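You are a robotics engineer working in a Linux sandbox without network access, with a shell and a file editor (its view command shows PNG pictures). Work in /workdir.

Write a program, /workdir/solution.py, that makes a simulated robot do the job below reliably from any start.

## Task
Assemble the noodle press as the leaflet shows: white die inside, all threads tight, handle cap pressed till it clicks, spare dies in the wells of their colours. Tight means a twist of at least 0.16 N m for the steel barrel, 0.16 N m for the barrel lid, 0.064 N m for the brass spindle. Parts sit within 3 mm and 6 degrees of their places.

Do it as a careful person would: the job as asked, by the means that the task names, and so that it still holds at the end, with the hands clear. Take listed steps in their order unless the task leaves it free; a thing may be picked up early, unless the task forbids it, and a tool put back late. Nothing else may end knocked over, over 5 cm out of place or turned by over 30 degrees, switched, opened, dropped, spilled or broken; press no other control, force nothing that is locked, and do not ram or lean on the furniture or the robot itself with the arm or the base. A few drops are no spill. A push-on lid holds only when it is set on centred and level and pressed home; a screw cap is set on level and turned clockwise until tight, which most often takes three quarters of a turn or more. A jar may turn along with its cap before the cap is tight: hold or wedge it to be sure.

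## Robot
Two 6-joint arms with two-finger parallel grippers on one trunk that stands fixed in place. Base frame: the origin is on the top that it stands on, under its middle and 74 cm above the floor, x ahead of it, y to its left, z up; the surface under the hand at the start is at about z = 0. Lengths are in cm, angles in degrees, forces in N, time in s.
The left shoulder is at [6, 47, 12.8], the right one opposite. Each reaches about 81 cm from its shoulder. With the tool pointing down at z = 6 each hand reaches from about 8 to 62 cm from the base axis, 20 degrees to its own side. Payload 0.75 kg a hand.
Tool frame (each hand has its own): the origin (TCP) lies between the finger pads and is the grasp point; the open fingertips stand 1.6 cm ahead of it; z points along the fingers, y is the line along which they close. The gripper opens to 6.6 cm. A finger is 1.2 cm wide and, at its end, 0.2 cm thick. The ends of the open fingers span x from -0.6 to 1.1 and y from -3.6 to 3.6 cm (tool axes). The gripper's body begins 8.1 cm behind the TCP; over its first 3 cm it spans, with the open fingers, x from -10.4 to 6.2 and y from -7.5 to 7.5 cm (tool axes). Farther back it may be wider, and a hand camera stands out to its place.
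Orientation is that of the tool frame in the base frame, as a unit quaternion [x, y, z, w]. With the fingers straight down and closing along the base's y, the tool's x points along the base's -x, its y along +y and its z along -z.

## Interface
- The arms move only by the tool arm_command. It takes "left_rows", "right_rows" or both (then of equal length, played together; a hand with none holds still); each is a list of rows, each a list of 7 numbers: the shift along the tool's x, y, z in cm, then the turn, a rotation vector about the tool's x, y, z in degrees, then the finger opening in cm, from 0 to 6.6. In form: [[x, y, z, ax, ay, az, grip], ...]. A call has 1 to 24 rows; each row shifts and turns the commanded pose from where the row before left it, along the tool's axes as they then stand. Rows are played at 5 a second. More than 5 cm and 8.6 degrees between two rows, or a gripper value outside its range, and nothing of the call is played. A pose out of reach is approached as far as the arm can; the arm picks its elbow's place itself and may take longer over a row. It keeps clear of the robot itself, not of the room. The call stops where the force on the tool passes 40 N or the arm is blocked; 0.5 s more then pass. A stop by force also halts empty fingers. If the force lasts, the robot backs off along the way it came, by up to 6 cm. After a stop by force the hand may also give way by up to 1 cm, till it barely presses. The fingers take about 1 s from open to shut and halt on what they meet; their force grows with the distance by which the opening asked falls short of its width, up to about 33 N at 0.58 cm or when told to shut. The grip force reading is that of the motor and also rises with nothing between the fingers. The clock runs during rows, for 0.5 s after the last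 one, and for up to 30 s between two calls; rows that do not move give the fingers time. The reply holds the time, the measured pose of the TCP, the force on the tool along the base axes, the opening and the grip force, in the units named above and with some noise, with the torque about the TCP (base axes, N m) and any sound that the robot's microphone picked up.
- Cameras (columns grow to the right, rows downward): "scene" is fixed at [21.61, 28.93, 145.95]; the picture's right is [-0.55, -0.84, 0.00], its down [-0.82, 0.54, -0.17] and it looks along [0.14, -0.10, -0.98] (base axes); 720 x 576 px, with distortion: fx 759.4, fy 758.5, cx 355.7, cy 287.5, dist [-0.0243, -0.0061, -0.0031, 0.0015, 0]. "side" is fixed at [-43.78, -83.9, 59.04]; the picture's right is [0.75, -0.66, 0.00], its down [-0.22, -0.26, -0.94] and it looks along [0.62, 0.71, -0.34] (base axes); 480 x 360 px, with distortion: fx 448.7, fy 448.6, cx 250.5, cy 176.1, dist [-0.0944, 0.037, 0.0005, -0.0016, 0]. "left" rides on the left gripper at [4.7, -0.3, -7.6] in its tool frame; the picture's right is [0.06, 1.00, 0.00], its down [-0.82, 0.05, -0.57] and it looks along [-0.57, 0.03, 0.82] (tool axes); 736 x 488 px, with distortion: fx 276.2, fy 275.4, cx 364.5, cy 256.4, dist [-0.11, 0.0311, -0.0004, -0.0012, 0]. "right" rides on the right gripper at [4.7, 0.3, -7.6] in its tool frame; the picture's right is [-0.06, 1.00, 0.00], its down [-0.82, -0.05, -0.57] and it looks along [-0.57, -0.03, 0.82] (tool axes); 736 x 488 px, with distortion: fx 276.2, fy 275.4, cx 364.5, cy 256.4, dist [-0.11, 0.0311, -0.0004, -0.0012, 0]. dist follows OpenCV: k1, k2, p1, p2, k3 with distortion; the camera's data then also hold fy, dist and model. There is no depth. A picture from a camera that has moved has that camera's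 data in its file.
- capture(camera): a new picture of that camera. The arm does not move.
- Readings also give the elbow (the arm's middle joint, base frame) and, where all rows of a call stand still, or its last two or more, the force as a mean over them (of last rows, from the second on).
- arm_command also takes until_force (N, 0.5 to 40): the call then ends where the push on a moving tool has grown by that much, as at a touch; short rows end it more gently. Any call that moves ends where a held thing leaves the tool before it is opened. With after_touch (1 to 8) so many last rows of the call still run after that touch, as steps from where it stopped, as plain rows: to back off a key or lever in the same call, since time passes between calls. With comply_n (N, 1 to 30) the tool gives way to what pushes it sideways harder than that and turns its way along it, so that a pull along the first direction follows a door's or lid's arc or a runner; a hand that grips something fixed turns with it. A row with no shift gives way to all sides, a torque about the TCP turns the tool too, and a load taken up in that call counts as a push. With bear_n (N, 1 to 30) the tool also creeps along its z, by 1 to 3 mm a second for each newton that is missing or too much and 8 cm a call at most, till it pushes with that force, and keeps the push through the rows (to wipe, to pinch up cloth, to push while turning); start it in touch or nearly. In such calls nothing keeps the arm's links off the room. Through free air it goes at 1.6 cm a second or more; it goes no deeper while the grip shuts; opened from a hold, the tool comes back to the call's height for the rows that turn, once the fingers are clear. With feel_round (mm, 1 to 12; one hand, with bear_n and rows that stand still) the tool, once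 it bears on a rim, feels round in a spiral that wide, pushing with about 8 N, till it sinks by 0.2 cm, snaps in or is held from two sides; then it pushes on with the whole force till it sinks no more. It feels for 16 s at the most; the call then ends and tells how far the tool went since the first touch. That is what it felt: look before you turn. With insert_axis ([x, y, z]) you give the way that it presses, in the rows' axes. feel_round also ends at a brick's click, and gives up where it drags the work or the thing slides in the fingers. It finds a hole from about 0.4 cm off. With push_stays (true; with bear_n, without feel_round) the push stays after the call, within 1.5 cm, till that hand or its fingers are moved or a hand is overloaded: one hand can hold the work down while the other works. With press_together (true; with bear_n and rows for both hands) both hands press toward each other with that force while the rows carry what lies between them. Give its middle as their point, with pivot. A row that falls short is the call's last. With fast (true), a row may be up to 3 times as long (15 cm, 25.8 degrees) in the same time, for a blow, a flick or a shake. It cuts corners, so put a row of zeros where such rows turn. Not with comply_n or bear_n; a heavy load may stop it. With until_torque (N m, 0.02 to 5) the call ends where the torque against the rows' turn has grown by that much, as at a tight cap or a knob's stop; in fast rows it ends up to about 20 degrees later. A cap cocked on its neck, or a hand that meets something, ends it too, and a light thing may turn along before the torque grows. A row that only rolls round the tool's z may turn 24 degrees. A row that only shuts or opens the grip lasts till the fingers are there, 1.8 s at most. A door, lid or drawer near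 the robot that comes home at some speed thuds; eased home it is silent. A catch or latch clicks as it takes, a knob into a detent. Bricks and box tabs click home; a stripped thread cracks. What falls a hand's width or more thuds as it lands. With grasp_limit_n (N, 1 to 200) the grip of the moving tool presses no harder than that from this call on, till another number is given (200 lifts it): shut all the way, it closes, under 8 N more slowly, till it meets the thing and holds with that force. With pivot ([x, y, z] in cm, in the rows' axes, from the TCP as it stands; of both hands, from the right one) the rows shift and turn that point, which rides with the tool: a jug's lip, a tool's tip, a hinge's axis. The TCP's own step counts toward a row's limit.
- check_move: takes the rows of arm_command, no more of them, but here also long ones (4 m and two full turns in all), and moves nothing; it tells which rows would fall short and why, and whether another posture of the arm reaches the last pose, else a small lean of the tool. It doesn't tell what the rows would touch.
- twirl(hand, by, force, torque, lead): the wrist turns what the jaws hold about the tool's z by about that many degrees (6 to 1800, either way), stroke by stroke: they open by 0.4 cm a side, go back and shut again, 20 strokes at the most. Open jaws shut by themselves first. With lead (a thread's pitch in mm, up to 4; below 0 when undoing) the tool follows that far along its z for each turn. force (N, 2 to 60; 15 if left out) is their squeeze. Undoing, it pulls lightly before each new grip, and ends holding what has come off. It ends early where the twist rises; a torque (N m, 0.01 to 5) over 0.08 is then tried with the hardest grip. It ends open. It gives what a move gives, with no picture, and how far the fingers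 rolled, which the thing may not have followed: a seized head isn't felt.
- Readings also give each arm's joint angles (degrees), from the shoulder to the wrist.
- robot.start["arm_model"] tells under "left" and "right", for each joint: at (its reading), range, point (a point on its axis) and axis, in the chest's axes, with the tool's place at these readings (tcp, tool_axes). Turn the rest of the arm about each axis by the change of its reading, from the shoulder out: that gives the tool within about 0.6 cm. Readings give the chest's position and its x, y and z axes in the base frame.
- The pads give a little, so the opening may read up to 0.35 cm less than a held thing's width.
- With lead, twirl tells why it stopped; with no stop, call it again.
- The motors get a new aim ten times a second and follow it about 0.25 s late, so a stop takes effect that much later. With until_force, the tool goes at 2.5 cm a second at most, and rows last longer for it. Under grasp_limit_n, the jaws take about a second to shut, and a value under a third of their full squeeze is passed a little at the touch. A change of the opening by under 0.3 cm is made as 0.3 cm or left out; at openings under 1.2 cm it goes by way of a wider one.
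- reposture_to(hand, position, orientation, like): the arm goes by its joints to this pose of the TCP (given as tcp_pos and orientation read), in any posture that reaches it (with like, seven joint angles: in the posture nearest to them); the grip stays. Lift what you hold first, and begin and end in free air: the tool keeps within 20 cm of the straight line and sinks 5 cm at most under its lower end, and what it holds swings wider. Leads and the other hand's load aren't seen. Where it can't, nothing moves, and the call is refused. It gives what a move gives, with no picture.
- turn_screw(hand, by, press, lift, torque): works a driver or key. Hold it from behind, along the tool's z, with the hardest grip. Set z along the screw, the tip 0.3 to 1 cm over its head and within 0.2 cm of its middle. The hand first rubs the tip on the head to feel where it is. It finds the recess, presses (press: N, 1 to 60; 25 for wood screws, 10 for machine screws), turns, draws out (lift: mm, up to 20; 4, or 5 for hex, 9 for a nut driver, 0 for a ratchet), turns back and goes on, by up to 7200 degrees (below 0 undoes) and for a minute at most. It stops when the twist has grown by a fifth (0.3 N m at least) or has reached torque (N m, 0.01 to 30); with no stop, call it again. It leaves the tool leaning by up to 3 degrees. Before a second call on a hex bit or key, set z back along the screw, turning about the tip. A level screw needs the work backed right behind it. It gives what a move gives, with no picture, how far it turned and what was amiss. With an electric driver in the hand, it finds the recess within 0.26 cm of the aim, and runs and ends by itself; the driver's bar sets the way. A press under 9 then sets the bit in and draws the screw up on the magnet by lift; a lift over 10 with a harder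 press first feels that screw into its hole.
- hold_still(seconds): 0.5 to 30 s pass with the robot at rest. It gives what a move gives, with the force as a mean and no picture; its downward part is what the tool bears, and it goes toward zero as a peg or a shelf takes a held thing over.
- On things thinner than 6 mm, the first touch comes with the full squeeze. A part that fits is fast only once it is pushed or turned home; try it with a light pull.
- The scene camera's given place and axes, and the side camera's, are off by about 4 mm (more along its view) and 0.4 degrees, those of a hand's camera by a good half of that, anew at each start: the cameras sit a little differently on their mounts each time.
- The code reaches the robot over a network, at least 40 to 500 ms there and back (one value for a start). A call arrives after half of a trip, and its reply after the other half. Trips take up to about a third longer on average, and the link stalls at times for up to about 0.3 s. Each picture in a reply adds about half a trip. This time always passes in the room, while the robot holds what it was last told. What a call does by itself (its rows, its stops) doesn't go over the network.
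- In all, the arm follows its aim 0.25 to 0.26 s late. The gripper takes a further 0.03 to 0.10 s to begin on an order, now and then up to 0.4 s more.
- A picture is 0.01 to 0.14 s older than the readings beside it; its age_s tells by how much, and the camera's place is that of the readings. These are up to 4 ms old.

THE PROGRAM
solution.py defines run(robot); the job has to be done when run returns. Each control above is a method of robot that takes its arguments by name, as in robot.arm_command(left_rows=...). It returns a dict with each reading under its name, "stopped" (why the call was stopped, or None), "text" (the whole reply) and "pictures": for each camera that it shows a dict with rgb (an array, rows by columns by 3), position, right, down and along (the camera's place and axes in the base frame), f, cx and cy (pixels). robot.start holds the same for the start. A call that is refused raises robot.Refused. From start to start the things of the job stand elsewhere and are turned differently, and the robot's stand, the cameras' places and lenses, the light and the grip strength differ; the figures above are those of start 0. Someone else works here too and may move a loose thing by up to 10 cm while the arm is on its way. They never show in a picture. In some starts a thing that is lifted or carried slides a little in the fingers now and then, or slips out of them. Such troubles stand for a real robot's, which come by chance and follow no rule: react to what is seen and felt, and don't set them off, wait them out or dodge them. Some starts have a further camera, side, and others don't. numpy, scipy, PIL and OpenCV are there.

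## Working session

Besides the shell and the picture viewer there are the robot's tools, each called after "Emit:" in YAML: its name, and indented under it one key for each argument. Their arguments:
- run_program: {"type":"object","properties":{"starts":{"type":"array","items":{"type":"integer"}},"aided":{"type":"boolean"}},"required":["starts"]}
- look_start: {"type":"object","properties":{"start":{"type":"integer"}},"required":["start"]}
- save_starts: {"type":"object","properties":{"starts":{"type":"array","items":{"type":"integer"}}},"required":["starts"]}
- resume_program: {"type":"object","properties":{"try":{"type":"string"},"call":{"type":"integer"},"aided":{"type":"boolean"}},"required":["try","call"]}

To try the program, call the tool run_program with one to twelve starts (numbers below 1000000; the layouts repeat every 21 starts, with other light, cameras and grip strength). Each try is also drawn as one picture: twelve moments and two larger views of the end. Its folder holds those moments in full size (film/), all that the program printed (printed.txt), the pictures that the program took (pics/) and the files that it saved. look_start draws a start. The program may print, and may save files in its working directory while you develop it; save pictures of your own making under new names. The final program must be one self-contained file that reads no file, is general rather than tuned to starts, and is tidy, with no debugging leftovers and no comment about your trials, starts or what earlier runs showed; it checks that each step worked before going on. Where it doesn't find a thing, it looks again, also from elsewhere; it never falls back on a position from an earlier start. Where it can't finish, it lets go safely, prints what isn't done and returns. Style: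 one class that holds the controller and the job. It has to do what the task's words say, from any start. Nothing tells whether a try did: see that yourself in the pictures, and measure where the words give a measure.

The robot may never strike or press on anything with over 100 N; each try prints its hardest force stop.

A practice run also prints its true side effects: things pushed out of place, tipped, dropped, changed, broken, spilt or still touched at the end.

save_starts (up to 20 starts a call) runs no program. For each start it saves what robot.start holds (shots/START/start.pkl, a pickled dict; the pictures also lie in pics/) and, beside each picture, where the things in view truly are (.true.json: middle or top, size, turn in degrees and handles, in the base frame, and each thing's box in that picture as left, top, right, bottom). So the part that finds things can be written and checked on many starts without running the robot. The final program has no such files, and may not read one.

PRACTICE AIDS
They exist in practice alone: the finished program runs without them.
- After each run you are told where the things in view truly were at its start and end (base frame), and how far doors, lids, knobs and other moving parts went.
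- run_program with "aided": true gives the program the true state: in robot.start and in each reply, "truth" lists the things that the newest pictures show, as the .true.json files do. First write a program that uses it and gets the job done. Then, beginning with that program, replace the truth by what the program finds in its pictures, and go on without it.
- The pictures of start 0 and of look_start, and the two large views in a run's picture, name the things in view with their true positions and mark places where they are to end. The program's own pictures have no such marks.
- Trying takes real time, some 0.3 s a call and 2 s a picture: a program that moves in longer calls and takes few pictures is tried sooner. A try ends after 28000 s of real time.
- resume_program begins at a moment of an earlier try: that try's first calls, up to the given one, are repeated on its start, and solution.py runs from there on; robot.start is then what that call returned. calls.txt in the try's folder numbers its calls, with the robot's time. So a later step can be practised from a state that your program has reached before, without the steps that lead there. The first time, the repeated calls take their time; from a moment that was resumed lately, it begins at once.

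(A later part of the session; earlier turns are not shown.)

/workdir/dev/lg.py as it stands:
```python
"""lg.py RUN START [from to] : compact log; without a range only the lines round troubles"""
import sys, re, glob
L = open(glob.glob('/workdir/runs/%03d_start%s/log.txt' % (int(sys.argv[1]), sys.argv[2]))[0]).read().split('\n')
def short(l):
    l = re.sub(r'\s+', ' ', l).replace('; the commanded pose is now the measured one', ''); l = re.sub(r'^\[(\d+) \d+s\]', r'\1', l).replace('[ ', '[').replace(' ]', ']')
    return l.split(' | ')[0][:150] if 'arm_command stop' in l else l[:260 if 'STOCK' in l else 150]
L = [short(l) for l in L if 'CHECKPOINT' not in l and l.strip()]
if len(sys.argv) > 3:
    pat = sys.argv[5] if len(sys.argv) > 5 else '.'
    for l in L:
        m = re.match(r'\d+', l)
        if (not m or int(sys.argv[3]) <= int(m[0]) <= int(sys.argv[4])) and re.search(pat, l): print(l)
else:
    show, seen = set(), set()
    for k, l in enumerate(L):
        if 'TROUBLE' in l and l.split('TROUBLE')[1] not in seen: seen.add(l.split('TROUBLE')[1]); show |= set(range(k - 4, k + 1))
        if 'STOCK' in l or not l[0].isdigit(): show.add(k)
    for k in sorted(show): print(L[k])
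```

Emit:
run_program:
  starts: [2,3,4,5,6,7,8,10]

```text
start 2: the program ran to its end; ended at 1753 s after 825 calls; force stops 0; side effects: none; picture: runs/025_start2/film.png
truly, at the start (base frame, cm): noodle bowl middle [43.5, 28.3, 3.3], turned -90.0 degrees; steel pillar middle [32.9, 23.3, 4.7], turned 77.0 degrees; steel pillar middle [35.5, 31.3, 4.7], turned 177.0 degrees; press bridge middle [36.5, 47.4, 1.9], turned 114.0 degrees; white noodle die middle [21.1, 39.7, 2.0], turned -173.0 degrees; red noodle die middle [52.9, -16.2, 1.5], turned -157.0 degrees; green noodle die middle [37.8, -10.3, 2.0], turned 11.0 degrees; yellow noodle die middle [26.3, -10.8, 2.0], turned -4.0 degrees; orange piston middle [16.1, 33.5, 2.6], turned 90.0 degrees; cross handle middle [31.9, -23.5, 1.8], turned -33.0 degrees; steel barrel middle [23.5, 23.8, 4.1], turned -90.0 degrees; barrel lid middle [42.9, -23.6, 2.4], turned 156.0 degrees; brass spindle middle [31.3, -14.8, 2.5], turned 11.0 degrees; handle cap middle [26.9, 13.2, 2.0], turned -65.0 degrees; noodle press leaflet middle [61.9, 38.8, 13.3], turned -90.0 degrees; press foot middle [39.1, 8.8, 2.6], turned -90.0 degrees
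truly, at the end (base frame, cm): noodle bowl middle [42.0, 8.9, 4.7], turned 157.0 degrees; steel pillar middle [42.1, 1.2, 6.2], turned -8.0 degrees; steel pillar middle [42.0, 16.4, 6.2], turned -139.0 degrees; press bridge middle [42.1, 8.8, 9.3], turned 90.0 degrees; white noodle die middle [42.0, 8.8, 10.3], turned 154.0 degrees; red noodle die middle [33.3, 15.3, 3.4], turned -36.0 degrees; green noodle die middle [33.3, 8.8, 3.4], turned -73.0 degrees; yellow noodle die middle [33.3, 2.3, 3.4], turned 146.0 degrees; cross handle middle [42.0, 8.8, 19.5], turned -80.0 degrees; steel barrel middle [42.1, 8.8, 12.4], turned -29.0 degrees; barrel lid middle [42.1, 8.8, 15.6], turned -10.0 degrees; brass spindle middle [42.1, 8.8, 17.9], turned -140.0 degrees; handle cap middle [42.1, 8.8, 20.9], turned 120.0 degrees; yellow t-shirt middle [31.6, -41.2, 1.2], its own corners (two of the hem, then the upper outer ends) [[19.1, -34.1, 0.2], [20.4, -33.8, 1.2], [29.2, -42.2, 1.6], [29.7, -43.8, 0.5]], the middle of its top edge [21.8, -48.3, 0.9], 25% lying open; noodle press leaflet middle [62.2, 38.8, 13.3], turned -90.0 degrees; pastry board middle [34.5, 8.8, 1.7], turned -90.0 degrees
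Trouble: the spindle is not where it was.
Trouble: the right arm was stopped in row 12 (right hand): the held thing left the tool; the commanded pose is now the measured one.
The press is assembled.
real 2816 robot 1753 calls 825

start 3: the program ran to its end; ended at 1679 s after 803 calls; force stops 0; side effects: none; picture: runs/025_start3/film.png
truly, at the start (base frame, cm): noodle bowl middle [43.5, 28.3, 3.3], turned -90.0 degrees; steel pillar middle [34.5, 22.5, 4.7], turned -13.0 degrees; steel pillar middle [33.7, 35.3, 4.7], turned 35.0 degrees; press bridge middle [42.2, 46.5, 2.0], turned -43.0 degrees; white noodle die middle [24.0, 44.0, 2.0], turned 91.0 degrees; red noodle die middle [30.7, -15.4, 2.0], turned 119.0 degrees; green noodle die middle [28.5, -8.1, 2.0], turned -101.0 degrees; yellow noodle die middle [24.7, 16.4, 2.0], turned 178.0 degrees; orange piston middle [15.1, 33.4, 1.9], turned -128.0 degrees; cross handle middle [46.3, -23.2, 1.8], turned -103.0 degrees; steel barrel middle [15.1, 21.5, 3.6], turned 106.0 degrees; barrel lid middle [45.0, -9.8, 2.4], turned -19.0 degrees; brass spindle middle [53.1, 13.4, 1.4], turned 14.0 degrees; handle cap middle [16.0, -7.1, 0.8], turned 61.0 degrees; press foot middle [39.1, 8.8, 2.6], turned -90.0 degrees; pastry board middle [34.5, 8.8, 1.7], turned -90.0 degrees
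truly, at the end (base frame, cm): noodle bowl middle [42.0, 8.6, 4.7], turned 169.0 degrees; steel pillar middle [42.0, 16.3, 6.2], turned 34.0 degrees; steel pillar middle [42.0, 1.1, 6.2], turned 171.0 degrees; press bridge middle [42.0, 8.7, 9.3], turned -91.0 degrees; white noodle die middle [41.9, 8.6, 10.3], turned 135.0 degrees; red noodle die middle [33.3, 15.3, 3.4], turned -147.0 degrees; green noodle die middle [33.2, 8.6, 3.4], turned -108.0 degrees; yellow noodle die middle [33.2, 2.0, 3.4], turned 153.0 degrees; orange piston middle [41.9, 8.6, 13.0], turned 31.0 degrees; cross handle middle [42.0, 8.8, 19.5], turned 63.0 degrees; steel barrel middle [42.0, 8.7, 12.4], turned 166.0 degrees; barrel lid middle [42.0, 8.7, 15.6], turned -15.0 degrees; brass spindle middle [42.0, 8.7, 17.9], turned -178.0 degrees; handle cap middle [42.0, 8.7, 20.9], turned 24.0 degrees; yellow t-shirt middle [31.6, -41.2, 1.2], its own corners (two of the hem, then the upper outer ends) [[19.1, -34.1, 0.2], [20.4, -33.8, 1.2], [29.2, -42.2, 1.6], [29.7, -43.8, 0.5]], the middle of its top edge [21.8, -48.3, 0.9], 25% lying open; noodle press leaflet middle [61.9, 38.8, 13.3], turned -90.0 degrees
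Trouble: the fingers do not get round the spindle.
The press is assembled.
real 2583 robot 1679 calls 803

start 4: the program ran to its end; ended at 2430 s after 979 calls; force stops 0; side effects: none; picture: runs/025_start4/film.png
truly, at the start (base frame, cm): noodle bowl middle [43.5, 28.3, 3.3], turned -90.0 degrees; steel pillar middle [31.5, 24.8, 4.7], turned -90.0 degrees; steel pillar middle [36.2, 46.9, 3.5], turned -54.0 degrees; press bridge middle [40.5, 40.8, 2.1], turned 0.0 degrees; white noodle die middle [16.1, 35.8, 1.5], turned 15.0 degrees; red noodle die middle [37.0, -24.2, 2.0], turned 109.0 degrees; green noodle die middle [36.7, -5.9, 2.0], turned -123.0 degrees; yellow noodle die middle [27.5, -7.2, 2.0], turned -90.0 degrees; orange piston middle [14.8, 23.4, 1.9], turned -14.0 degrees; cross handle middle [29.1, -25.2, 1.8], turned 78.0 degrees; steel barrel middle [27.8, 33.2, 4.1], turned -2.0 degrees; barrel lid middle [18.6, -6.0, 2.4], turned -105.0 degrees; brass spindle middle [45.3, -19.6, 2.5], turned 136.0 degrees; handle cap middle [42.2, -29.5, 0.8], turned 110.0 degrees; press foot middle [39.1, 8.8, 2.6], turned -90.0 degrees; pastry board middle [34.5, 8.8, 1.7], turned -90.0 degrees
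truly, at the end (base frame, cm): noodle bowl middle [42.0, 8.9, 4.7], turned -141.0 degrees; steel pillar middle [42.0, 16.4, 6.2], turned 88.0 degrees; steel pillar middle [41.9, 1.2, 6.2], turned 103.0 degrees; press bridge middle [41.9, 8.7, 9.3], turned 90.0 degrees; white noodle die middle [41.9, 8.7, 10.3], turned 137.0 degrees; red noodle die middle [33.3, 15.4, 3.4], turned -172.0 degrees; green noodle die middle [33.2, 8.7, 3.4], turned -117.0 degrees; yellow noodle die middle [33.2, 2.4, 3.6], turned 146.0 degrees; orange piston middle [42.0, 8.7, 13.0], turned -148.0 degrees; cross handle middle [41.9, 8.7, 19.5], turned 76.0 degrees; steel barrel middle [41.9, 8.7, 12.4], turned 24.0 degrees; barrel lid middle [41.9, 8.7, 15.6], turned -174.0 degrees; brass spindle middle [41.9, 8.7, 17.9], turned 78.0 degrees; handle cap middle [41.9, 8.7, 20.9], turned -144.0 degrees; yellow t-shirt middle [31.6, -41.2, 1.2], its own corners (two of the hem, then the upper outer ends) [[19.1, -34.1, 0.2], [20.4, -33.8, 1.2], [29.2, -42.2, 1.6], [29.7, -43.8, 0.5]], the middle of its top edge [21.8, -48.3, 0.9], 25% lying open; noodle press leaflet middle [61.9, 38.8, 13.3], turned -90.0 degrees
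Trouble: the bowl is not where it was.
Trouble: the fingers do not get round the spindle.
Trouble: the yellow die does not sit in its place.
Trouble: the left arm was stopped in row 4 (left hand): the held thing left the tool; the commanded pose is now the measured one.
Trouble: the fingers did not close on the yellow die.
Trouble: the yellow die does not sit in its place.
The press is assembled.
real 3535 robot 2430 calls 979

start 5: the program ran to its end; ended at 4001 s after 1904 calls; force stops 0; side effects: none; picture: runs/025_start5/film.png
truly, at the start (base frame, cm): noodle bowl middle [43.5, 23.3, 3.3], turned -90.0 degrees; steel pillar middle [35.0, 22.2, 4.7], turned -114.0 degrees; steel pillar middle [35.4, 43.3, 3.5], turned 24.0 degrees; press bridge middle [40.5, 35.8, 2.1], turned 0.0 degrees; white noodle die middle [16.9, 34.2, 1.7], turned 49.0 degrees; red noodle die middle [18.4, -12.2, 2.0], turned 36.0 degrees; green noodle die middle [27.5, -10.8, 2.0], turned 78.0 degrees; yellow noodle die middle [35.0, -10.8, 2.0], turned -175.0 degrees; orange piston middle [25.9, 26.3, 3.1], turned -177.0 degrees; cross handle middle [28.9, -21.3, 1.8], turned 86.0 degrees; steel barrel middle [13.7, 19.6, 2.9], turned -49.0 degrees; barrel lid middle [46.9, -15.5, 2.4], turned -146.0 degrees; brass spindle middle [47.2, -29.9, 2.5], turned 48.0 degrees; handle cap middle [39.8, -35.1, 0.8], turned 55.0 degrees; press foot middle [39.1, 3.8, 2.6], turned -90.0 degrees; pastry board middle [34.5, 3.8, 1.7], turned -90.0 degrees
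truly, at the end (base frame, cm): noodle bowl middle [42.2, 4.0, 4.7], turned 107.0 degrees; steel pillar middle [42.1, -3.6, 6.2], turned -93.0 degrees; steel pillar middle [42.1, 11.6, 6.2], turned 58.0 degrees; press bridge middle [42.1, 4.0, 9.3], turned -91.0 degrees; red noodle die middle [18.4, -12.2, 2.0], turned 36.0 degrees; green noodle die middle [27.5, -10.8, 2.0], turned 78.0 degrees; yellow noodle die middle [35.0, -10.7, 2.0], turned -175.0 degrees; orange piston middle [42.1, 4.1, 13.0], turned 135.0 degrees; cross handle middle [28.9, -21.3, 1.8], turned 86.0 degrees; steel barrel middle [42.1, 4.0, 12.4], turned 63.0 degrees; barrel lid middle [42.1, 4.0, 15.6], turned 14.0 degrees; brass spindle middle [42.1, 4.0, 18.0], turned -16.0 degrees; handle cap middle [39.8, -35.1, 0.8], turned 55.0 degrees; yellow t-shirt middle [31.6, -46.1, 1.2], its own corners (two of the hem, then the upper outer ends) [[19.1, -39.1, 0.2], [20.4, -38.7, 1.2], [29.2, -47.2, 1.6], [29.7, -48.8, 0.5]], the middle of its top edge [21.9, -53.3, 0.9], 25% lying open; noodle press leaflet middle [61.9, 33.8, 13.3], turned -90.0 degrees; pastry board middle [34.5, 3.9, 1.7], turned -90.0 degrees
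Trouble: the piston does not go into its place.
Trouble: the piston does not go into its place.
Trouble: the piston has slid in the fingers.
Trouble: the piston does not go into its place.
Trouble: the spindle is not where it was.
Trouble: the fingers do not get round the spindle.
Trouble: the fingers do not get round the spindle.
Trouble: the spindle is not where it was.
Trouble: the spindle is not where it was.
Trouble: the spindle is not where it was.
Trouble: the spindle is not to be found.
Trouble: the spindle is not where it was.
Trouble: the spindle is not where it was.
Trouble: the spindle is not to be found.
Giving up: the spindle is not to be found.
Not done: spindle, handle, cap, red die, green die, yellow die.
real 5748 robot 4001 calls 1904

start 6: the program ran to its end; ended at 1810 s after 782 calls; force stops 0; side effects: none; picture: runs/025_start6/film.png
truly, at the start (base frame, cm): noodle bowl middle [43.5, 28.3, 3.3], turned -90.0 degrees; steel pillar middle [36.9, 36.7, 4.7], turned 164.0 degrees; steel pillar middle [34.4, 31.1, 4.7], turned 78.0 degrees; press bridge middle [39.9, 48.3, 1.8], turned 52.0 degrees; white noodle die middle [26.8, 44.5, 2.0], turned 147.0 degrees; red noodle die middle [16.7, -5.7, 1.7], turned -161.0 degrees; green noodle die middle [38.1, -8.7, 2.0], turned -141.0 degrees; yellow noodle die middle [52.3, 0.9, 1.7], turned -18.0 degrees; orange piston middle [15.5, 27.8, 2.5], turned 20.0 degrees; cross handle middle [27.5, -8.8, 1.8], turned -16.0 degrees; steel barrel middle [23.3, 28.7, 4.1], turned -12.0 degrees; barrel lid middle [52.6, -11.9, 2.0], turned 92.0 degrees; brass spindle middle [24.3, -1.6, 2.5], turned -11.0 degrees; handle cap middle [39.6, -22.1, 2.0], turned -38.0 degrees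; press foot middle [39.1, 8.8, 2.6], turned -90.0 degrees; pastry board middle [34.5, 8.8, 1.7], turned -90.0 degrees
truly, at the end (base frame, cm): noodle bowl middle [42.2, 8.6, 4.7], turned -151.0 degrees; steel pillar middle [42.0, 1.1, 6.2], turned 105.0 degrees; steel pillar middle [42.1, 16.3, 6.2], turned 101.0 degrees; press bridge middle [42.1, 8.7, 9.3], turned 89.0 degrees; white noodle die middle [42.1, 8.7, 10.3], turned -136.0 degrees; red noodle die middle [33.4, 15.3, 3.4], turned 55.0 degrees; green noodle die middle [33.2, 8.7, 3.4], turned 21.0 degrees; yellow noodle die middle [33.4, 2.1, 3.4], turned 77.0 degrees; orange piston middle [42.1, 8.7, 13.0], turned -35.0 degrees; cross handle middle [42.1, 8.6, 19.5], turned -66.0 degrees; steel barrel middle [42.1, 8.7, 12.4], turned -129.0 degrees; barrel lid middle [42.1, 8.7, 15.6], turned 10.0 degrees; brass spindle middle [42.1, 8.7, 17.9], turned 115.0 degrees; handle cap middle [42.1, 8.7, 20.9], turned 24.0 degrees; yellow t-shirt middle [31.6, -41.1, 1.2], its own corners (two of the hem, then the upper outer ends) [[19.1, -34.1, 0.2], [20.4, -33.7, 1.2], [29.2, -42.2, 1.6], [29.7, -43.8, 0.5]], the middle of its top edge [21.9, -48.3, 0.9], 25% lying open; noodle press leaflet middle [61.9, 38.8, 13.3], turned -90.0 degrees
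Trouble: the lid is not where it was.
The press is assembled.
real 2786 robot 1810 calls 782

start 7: the program ran to its end; ended at 1414 s after 672 calls; force stops 0; side effects: none; picture: runs/025_start7/film.png
truly, at the start (base frame, cm): noodle bowl middle [43.0, 25.6, 3.3], turned -177.0 degrees; steel pillar middle [45.5, 43.4, 3.5], turned 84.0 degrees; steel pillar middle [29.7, 22.4, 4.7], turned -57.0 degrees; press bridge middle [40.5, 35.8, 2.1], turned 0.0 degrees; white noodle die middle [25.6, 35.2, 2.0], turned -74.0 degrees; red noodle die middle [36.7, -29.4, 2.0], turned -111.0 degrees; green noodle die middle [52.7, -17.8, 1.5], turned -109.0 degrees; yellow noodle die middle [28.3, -32.5, 2.0], turned -104.0 degrees; orange piston middle [16.2, 34.6, 2.6], turned -114.0 degrees; cross handle middle [46.9, -28.4, 1.8], turned -6.0 degrees; steel barrel middle [17.7, 18.0, 4.1], turned 98.0 degrees; barrel lid middle [32.5, -21.8, 2.4], turned 93.0 degrees; brass spindle middle [34.8, -14.3, 2.5], turned 88.0 degrees; handle cap middle [25.8, -25.2, 2.0], turned -87.0 degrees; press foot middle [39.1, 3.8, 2.6], turned -90.0 degrees; pastry board middle [34.5, 3.8, 1.7], turned -90.0 degrees
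truly, at the end (base frame, cm): noodle bowl middle [42.0, 3.7, 4.7], turned 60.0 degrees; steel pillar middle [42.0, 11.4, 6.2], turned 101.0 degrees; steel pillar middle [42.0, -3.8, 6.2], turned 173.0 degrees; press bridge middle [42.0, 3.7, 9.3], turned -89.0 degrees; white noodle die middle [41.9, 3.7, 10.3], turned 33.0 degrees; red noodle die middle [36.7, -29.4, 2.0], turned -111.0 degrees; green noodle die middle [52.9, -17.8, 1.5], turned -109.0 degrees; yellow noodle die middle [28.3, -32.5, 2.0], turned -104.0 degrees; orange piston middle [41.9, 3.7, 13.0], turned 19.0 degrees; cross handle middle [46.9, -28.4, 1.8], turned -6.0 degrees; steel barrel middle [42.0, 3.7, 12.4], turned -130.0 degrees; barrel lid middle [42.0, 3.7, 15.9], turned 95.0 degrees; brass spindle middle [34.6, -12.6, 2.5], turned 90.0 degrees; handle cap middle [25.8, -25.2, 2.0], turned -87.0 degrees; yellow t-shirt middle [31.6, -46.1, 1.2], its own corners (two of the hem, then the upper outer ends) [[19.1, -39.1, 0.2], [20.4, -38.7, 1.2], [29.2, -47.2, 1.6], [29.7, -48.8, 0.5]], the middle of its top edge [21.9, -53.3, 0.9], 25% lying open; noodle press leaflet middle [61.9, 33.8, 13.3], turned -90.0 degrees
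Trouble: the left arm was stopped in row 7 (left hand): the held thing left the tool; the commanded pose is now the measured one.
Trouble: the fingers do not get round the barrel.
Trouble: the lid is not where it was.
Trouble: the fingers do not get round the lid.
Trouble: the fingers do not get round the lid.
Trouble: the fingers do not get round the lid.
Trouble: the fingers do not get round the lid.
Trouble: the lid is not to be found.
Giving up: the lid is not to be found.
Not done: lid, spindle, handle, cap, red die, green die, yellow die.
real 2099 robot 1414 calls 672

start 8: the program ran to its end; ended at 2018 s after 830 calls; force stops 0; side effects: none; picture: runs/025_start8/film.png
truly, at the start (base frame, cm): noodle bowl middle [43.5, 28.3, 3.3], turned -90.0 degrees; steel pillar middle [32.5, 23.0, 4.7], turned -2.0 degrees; steel pillar middle [35.3, 34.7, 4.7], turned 17.0 degrees; press bridge middle [41.1, 44.3, 2.1], turned -178.0 degrees; white noodle die middle [24.7, 44.5, 2.0], turned 13.0 degrees; red noodle die middle [51.0, -21.4, 2.0], turned 164.0 degrees; green noodle die middle [16.7, -6.6, 1.7], turned 73.0 degrees; yellow noodle die middle [26.1, 0.3, 2.0], turned 61.0 degrees; orange piston middle [20.1, 45.4, 3.1], turned 1.0 degrees; cross handle middle [45.8, -29.9, 0.6], turned 175.0 degrees; steel barrel middle [18.1, 30.4, 4.1], turned -90.0 degrees; barrel lid middle [42.0, -8.7, 2.4], turned -145.0 degrees; brass spindle middle [62.7, 5.9, 1.3], turned -9.0 degrees; handle cap middle [50.6, 2.6, 2.0], turned 145.0 degrees; press foot middle [39.1, 8.8, 2.6], turned -90.0 degrees; pastry board middle [34.5, 8.8, 1.7], turned -90.0 degrees
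truly, at the end (base frame, cm): noodle bowl middle [41.4, 8.5, 4.7], turned -120.0 degrees; steel pillar middle [41.7, 16.1, 6.2], turned -9.0 degrees; steel pillar middle [41.4, 0.8, 6.2], turned -84.0 degrees; press bridge middle [41.5, 8.5, 9.3], turned 89.0 degrees; white noodle die middle [41.5, 8.4, 10.3], turned 29.0 degrees; red noodle die middle [50.0, -21.9, 2.0], turned 163.0 degrees; green noodle die middle [15.7, -6.5, 1.6], turned 72.0 degrees; yellow noodle die middle [25.4, 0.2, 2.0], turned 60.0 degrees; orange piston middle [41.5, 8.4, 13.0], turned 72.0 degrees; cross handle middle [45.8, -29.9, 0.6], turned 175.0 degrees; steel barrel middle [41.5, 8.5, 12.4], turned -38.0 degrees; barrel lid middle [41.5, 8.5, 15.6], turned -95.0 degrees; brass spindle middle [62.7, 5.9, 1.3], turned -9.0 degrees; handle cap middle [31.9, -7.3, 2.0], turned 113.0 degrees; yellow t-shirt middle [31.6, -41.2, 1.2], its own corners (two of the hem, then the upper outer ends) [[19.1, -34.1, 0.2], [20.4, -33.8, 1.2], [29.2, -42.2, 1.6], [29.7, -43.8, 0.5]], the middle of its top edge [21.8, -48.3, 0.9], 25% lying open; noodle press leaflet middle [61.9, 38.8, 13.3], turned -90.0 degrees
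Trouble: the spindle is not where it was.
Trouble: the right arm was stopped in row 8 (right hand): the held thing left the tool; the commanded pose is now the measured one.
Trouble: the right arm was stopped in row 7 (right hand): the held thing left the tool; the commanded pose is now the measured one.
Trouble: the right arm was stopped in row 4 (right hand): the held thing left the tool; the commanded pose is now the measured one.
Trouble: the spindle is not where it was.
Trouble: the right arm was stopped in row 8 (right hand): the held thing left the tool; the commanded pose is now the measured one.
Trouble: the right arm was stopped in row 8 (right hand): the held thing left the tool; the commanded pose is now the measured one.
Trouble: the right arm was stopped in row 1 (right hand): the held thing left the tool; the commanded pose is now the measured one.
Trouble: the spindle is not where it was.
Trouble: the right arm was stopped in row 7 (right hand): the held thing left the tool; the commanded pose is now the measured one.
Trouble: the right arm was stopped in row 7 (right hand): the held thing left the tool; the commanded pose is now the measured one.
Trouble: the right arm was stopped in row 5 (right hand): the held thing left the tool; the commanded pose is now the measured one.
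Trouble: the spindle is not where it was.
Trouble: the spindle is not where it was.
Trouble: the spindle is not where it was.
Trouble: the spindle is not where it was.
Trouble: the spindle is not where it was.
Giving up: the spindle is not where it was.
Not done: spindle, handle, cap, red die, green die, yellow die.
real 2654 robot 2018 calls 830

start 10: the program ran to its end; ended at 1980 s after 866 calls; force stops 0; side effects: none; picture: runs/025_start10/film.png
truly, at the start (base frame, cm): noodle bowl middle [43.5, 28.3, 3.3], turned -90.0 degrees; steel pillar middle [33.8, 22.5, 4.7], turned -72.0 degrees; steel pillar middle [43.7, 49.7, 3.5], turned -154.0 degrees; press bridge middle [40.5, 40.8, 2.1], turned 0.0 degrees; white noodle die middle [16.6, 31.0, 1.6], turned 177.0 degrees; red noodle die middle [22.6, 9.1, 2.0], turned -35.0 degrees; green noodle die middle [36.1, -11.4, 2.0], turned 98.0 degrees; yellow noodle die middle [26.5, -16.6, 2.0], turned 144.0 degrees; orange piston middle [23.9, 25.5, 3.1], turned 35.0 degrees; cross handle middle [25.5, -23.3, 1.8], turned -173.0 degrees; steel barrel middle [23.5, 48.3, 3.6], turned 122.0 degrees; barrel lid middle [49.0, -9.2, 2.4], turned 51.0 degrees; brass spindle middle [46.7, -23.0, 2.5], turned 169.0 degrees; handle cap middle [26.9, 1.7, 2.0], turned -15.0 degrees; press foot middle [39.1, 8.8, 2.6], turned -90.0 degrees; pastry board middle [34.5, 8.8, 1.7], turned -90.0 degrees
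truly, at the end (base frame, cm): noodle bowl middle [42.1, 8.6, 4.7], turned 174.0 degrees; steel pillar middle [42.1, 16.3, 6.2], turned 162.0 degrees; steel pillar middle [42.0, 1.1, 6.2], turned 116.0 degrees; press bridge middle [42.1, 8.6, 9.3], turned -91.0 degrees; white noodle die middle [42.0, 8.7, 10.3], turned 92.0 degrees; red noodle die middle [33.4, 15.3, 3.4], turned -30.0 degrees; green noodle die middle [33.4, 8.8, 3.4], turned 11.0 degrees; yellow noodle die middle [33.2, 2.1, 3.4], turned 33.0 degrees; orange piston middle [42.2, 8.7, 13.0], turned -69.0 degrees; cross handle middle [42.1, 8.6, 19.5], turned -84.0 degrees; steel barrel middle [42.1, 8.6, 12.4], turned -29.0 degrees; barrel lid middle [42.1, 8.6, 15.6], turned -149.0 degrees; brass spindle middle [42.1, 8.6, 17.9], turned 94.0 degrees; handle cap middle [42.1, 8.6, 20.9], turned -145.0 degrees; yellow t-shirt middle [31.6, -41.1, 1.2], its own corners (two of the hem, then the upper outer ends) [[19.1, -34.1, 0.2], [20.4, -33.7, 1.2], [29.2, -42.2, 1.6], [29.7, -43.8, 0.5]], the middle of its top edge [21.9, -48.3, 0.9], 25% lying open; noodle press leaflet middle [62.0, 38.8, 13.3], turned -90.0 degrees
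Trouble: the spindle is not where it was.
Trouble: the left arm was stopped in row 7 (left hand): the held thing left the tool; the commanded pose is now the measured one.
Trouble: the fingers do not get round the spindle.
The press is assembled.
real 3016 robot 1980 calls 866
```

```bash
cd /workdir; sort -k7 -n /tmp/mem.log | head -1; python3 dev/lg.py 25 7 300 560 'MOUNT|TROUBLE|stroke|tw |grip|sits|tight|askew|carrier' | cut -c1-120 | head -70
```

```text
Mem:            3984        2592        1093          13         529        1392
313 TROUBLE the fingers do not get round the barrel
315 carrier bridge 0.78 247 [0.03 -0.05 0.01 -0. 0.02 -0.26]
315 sits barrel 0.71 272 [-0.16 -0.12 0.06 -1.52 1.44 0.01]
315 MOUNT barrel
326 grip barrel -0.02 [0.02 0. -0.11 0.18 -0.03 0.04]
326 stroke 160 lean 8.03 [-52.12 59.48 18.93 6.67 101.02 -79.21]
328 tw 85 84.80 z 14.41 [-0.06 -0.06 0.02] 4.98
329 tw 160 159.86 z 14.77 [0.09 0.1 0.] 4.98
340 grip barrel -0.03 [-0.01 0.01 -0.41 0.51 0.07 -0.09]
340 stroke 160 lean 7.95 [-52.07 59.05 19.42 6.52 100.66 -79.34]
341 tw 85 13.89 z 14.43 [-0.04 -0.08 -0.07] 4.97
342 tw 16.39 16.09 z 14.73 [0.07 0.03 0.] 4.97
343 tw 18.89 18.52 z 14.36 [-0.02 0.03 0.02] 4.97
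344 tw 21.39 21.32 z 14.36 [0.48 0.05 0.05] 4.97
345 tw 106.39 82.33 z 14.77 [-0.03 -0.01 0.01] 4.97
346 tw 84.83 84.36 z 14.54 [0.13 0.1 0.14] 4.97
347 tw 87.33 86.66 z 14.53 [0.08 -0.03 0.2] 4.97
348 tw 88.83 88.26 z 14.67 [-0.12 -0.12 0.1] 4.97
349 tw 91.33 90.51 z 14.66 [0.09 0.13 0.19] 4.97
350 tw 92.83 92.16 z 14.54 [-0.2 -0.12 0.26] 4.97
351 tw 94.33 93.35 z 14.54 [-0.05 0.01 0.18] 4.97
352 tw 95.83 94.75 z 14.56 [-0.09 0. 0.23] 4.97
353 tw 97.33 96.51 z 14.55 [-0.08 -0.12 0.28] 4.97
356 tight 257.33
357 carrier bridge 0.74 214 [-0.1 0.08 0.02 0. 0. 0.49]
357 sits barrel 0.78 244 [0.02 -0.01 -0.02 0.22 0.68 0.]
357 MOUNT piston
362 grip piston -0.14 [0.11 -0.02 0.13 -0.52 -0.26 0.08]
366 carrier bridge 0.80 176 [-0.01 -0.01 0.01 0. -0.06 0.08]
391 carrier bridge 0.79 206 [0.13 -0.01 0.03 0. 0.01 -0.02]
391 sits piston 0.82 74 [0.04 0. 0.04 0.31 -0.5 -0.]
391 MOUNT lid
394 TROUBLE the lid is not where it was
406 MOUNT lid
411 grip lid 0.00 [0. 0.01 0. -0.15 0.04 0.05]
430 grip lid 0.00 [-0.14 0.09 -0.2 -0.34 -0.18 -0.06]
434 carrier bridge 0.75 428 [-0.01 0.06 0.01 0.05 0.01 0.06]
443 stroke 120 lean 15.36 [-53.83 48.94 33.76 10.98 88.96 -52.51]
445 tw 85 84.84 z 17.18 [-0.07 -0.09 0.05] 5.80
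446 tw 120 119.74 z 17.14 [0.16 0.17 0.01] 5.80
460 grip lid 0.00 [0.16 0.01 0.57 -0.71 0.26 0.15]
460 stroke 140 lean 7.78 [-52.17 59.09 16.15 6.22 103.19 -64.59]
462 tw 85 84.87 z 16.09 [-0.16 -0.09 0.04] 5.80
463 tw 140 139.90 z 16.05 [0.2 0.09 -0.06] 5.80
476 TROUBLE the fingers do not get round the lid
478 carrier bridge 0.71 368 [0.07 0.03 -0.01 0. -0. -0.68]
478 sits lid 0.81 344 [-0.01 0.01 0.09 -0.17 -0. -0.]
478 MOUNT lid
488 TROUBLE the fingers do not get round the lid
490 carrier bridge 0.78 379 [-0.02 -0.02 -0. -0. 0.01 0.3]
490 sits lid 0.78 305 [-0.03 0. -0.17 -0.14 -0.11 0.]
490 MOUNT lid
500 TROUBLE the fingers do not get round the lid
502 carrier bridge 0.75 364 [-0.01 -0.02 -0.01 -0. 0. 0.03]
502 sits lid 0.80 302 [-0.01 0.01 0.41 -0.09 -0.13 -0.]
508 carrier bridge 0.73 800 [0.02 -0.02 -0.01 0.03 0.05 -0.01]
508 sits lid 0.79 867 [0.01 0.01 0.09 -0.17 0.01 0.01]
508 MOUNT lid
519 grip lid -0.01 [0.24 0.09 0.12 -0.26 0.21 0.35]
519 stroke 140 lean 7.79 [-52.16 57.55 18.44 6.04 101.97 -64.14]
521 tw 85 85.34 z 16.53 [-0.14 -0.18 0.] 5.79
522 tw 140 140.23 z 16.40 [-0.16 -0.22 0.05] 5.79
536 TROUBLE the fingers do not get round the lid
538 carrier bridge 0.29 403 [-0.39 -0.31 -0.01 0. -0.01 1.07]
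538 sits lid 0.31 334 [-0.39 0.14 0.18 -4.06 -3.49 0.04]
544 carrier bridge 0.17 783 [-0.39 0.33 -0.01 0.02 -0. -1.52]
544 sits lid 0.14 863 [0. -0.21 -0.16 -1.23 -1.31 0.02]
544 askew lid 0.20 [-0.57 1.1 -0.39 29.08 8.95 1.04]
544 MOUNT lid
```

```bash
cd /workdir && wc -l src/*.py dev/*.py
```

```text
   281 src/a_geometry.py
    87 src/b_parts.py
   150 src/c_vision.py
   164 src/d_search.py
   100 src/e_arm.py
    71 src/f_grips.py
   427 src/g_control.py
   491 src/h_job.py
    18 dev/an1.py
    14 dev/an2.py
    74 dev/arm.py
     7 dev/build.py
    80 dev/bundle.py
    22 dev/cal1.py
    29 dev/cal2.py
    10 dev/crop.py
     9 dev/dbg.py
    14 dev/ed.py
    23 dev/fing1.py
    48 dev/fing2.py
    34 dev/fit_foot.py
    10 dev/fit_foot2.py
    15 dev/fit_foot3.py
    22 dev/fit_parts.py
     6 dev/full.py
    85 dev/hooks.py
    39 dev/kin.py
     5 dev/ld.py
    18 dev/lg.py
    29 dev/mock.py
    56 dev/mock2.py
    12 dev/montage.py
    30 dev/off.py
    40 dev/parts0.py
    11 dev/plot.py
     9 dev/rect.py
    25 dev/sf1.py
     9 dev/sf2.py
    24 dev/sf3.py
    75 dev/shapefit.py
    10 dev/show.py
     4 dev/t_a.py
     8 dev/t_cal.py
    26 dev/t_cal2.py
    35 dev/t_cal3.py
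    24 dev/t_det.py
    16 dev/t_id.py
     8 dev/t_id2.py
    16 dev/t_id3.py
    11 dev/t_id4.py
    10 dev/t_m2.py
     8 dev/t_moves.py
    12 dev/t_plan.py
    12 dev/t_s.py
    21 dev/t_tips.py
     9 dev/truth.py
    14 dev/upgrade.py
   228 dev/vis.py
     8 dev/x1.py
    18 dev/x10.py
    51 dev/x11.py
    21 dev/x2.py
    33 dev/x3.py
    49 dev/x4.py
    25 dev/x5.py
    25 dev/x6.py
    32 dev/x7.py
    17 dev/x8.py
    30 dev/x9.py
  3454 total
```

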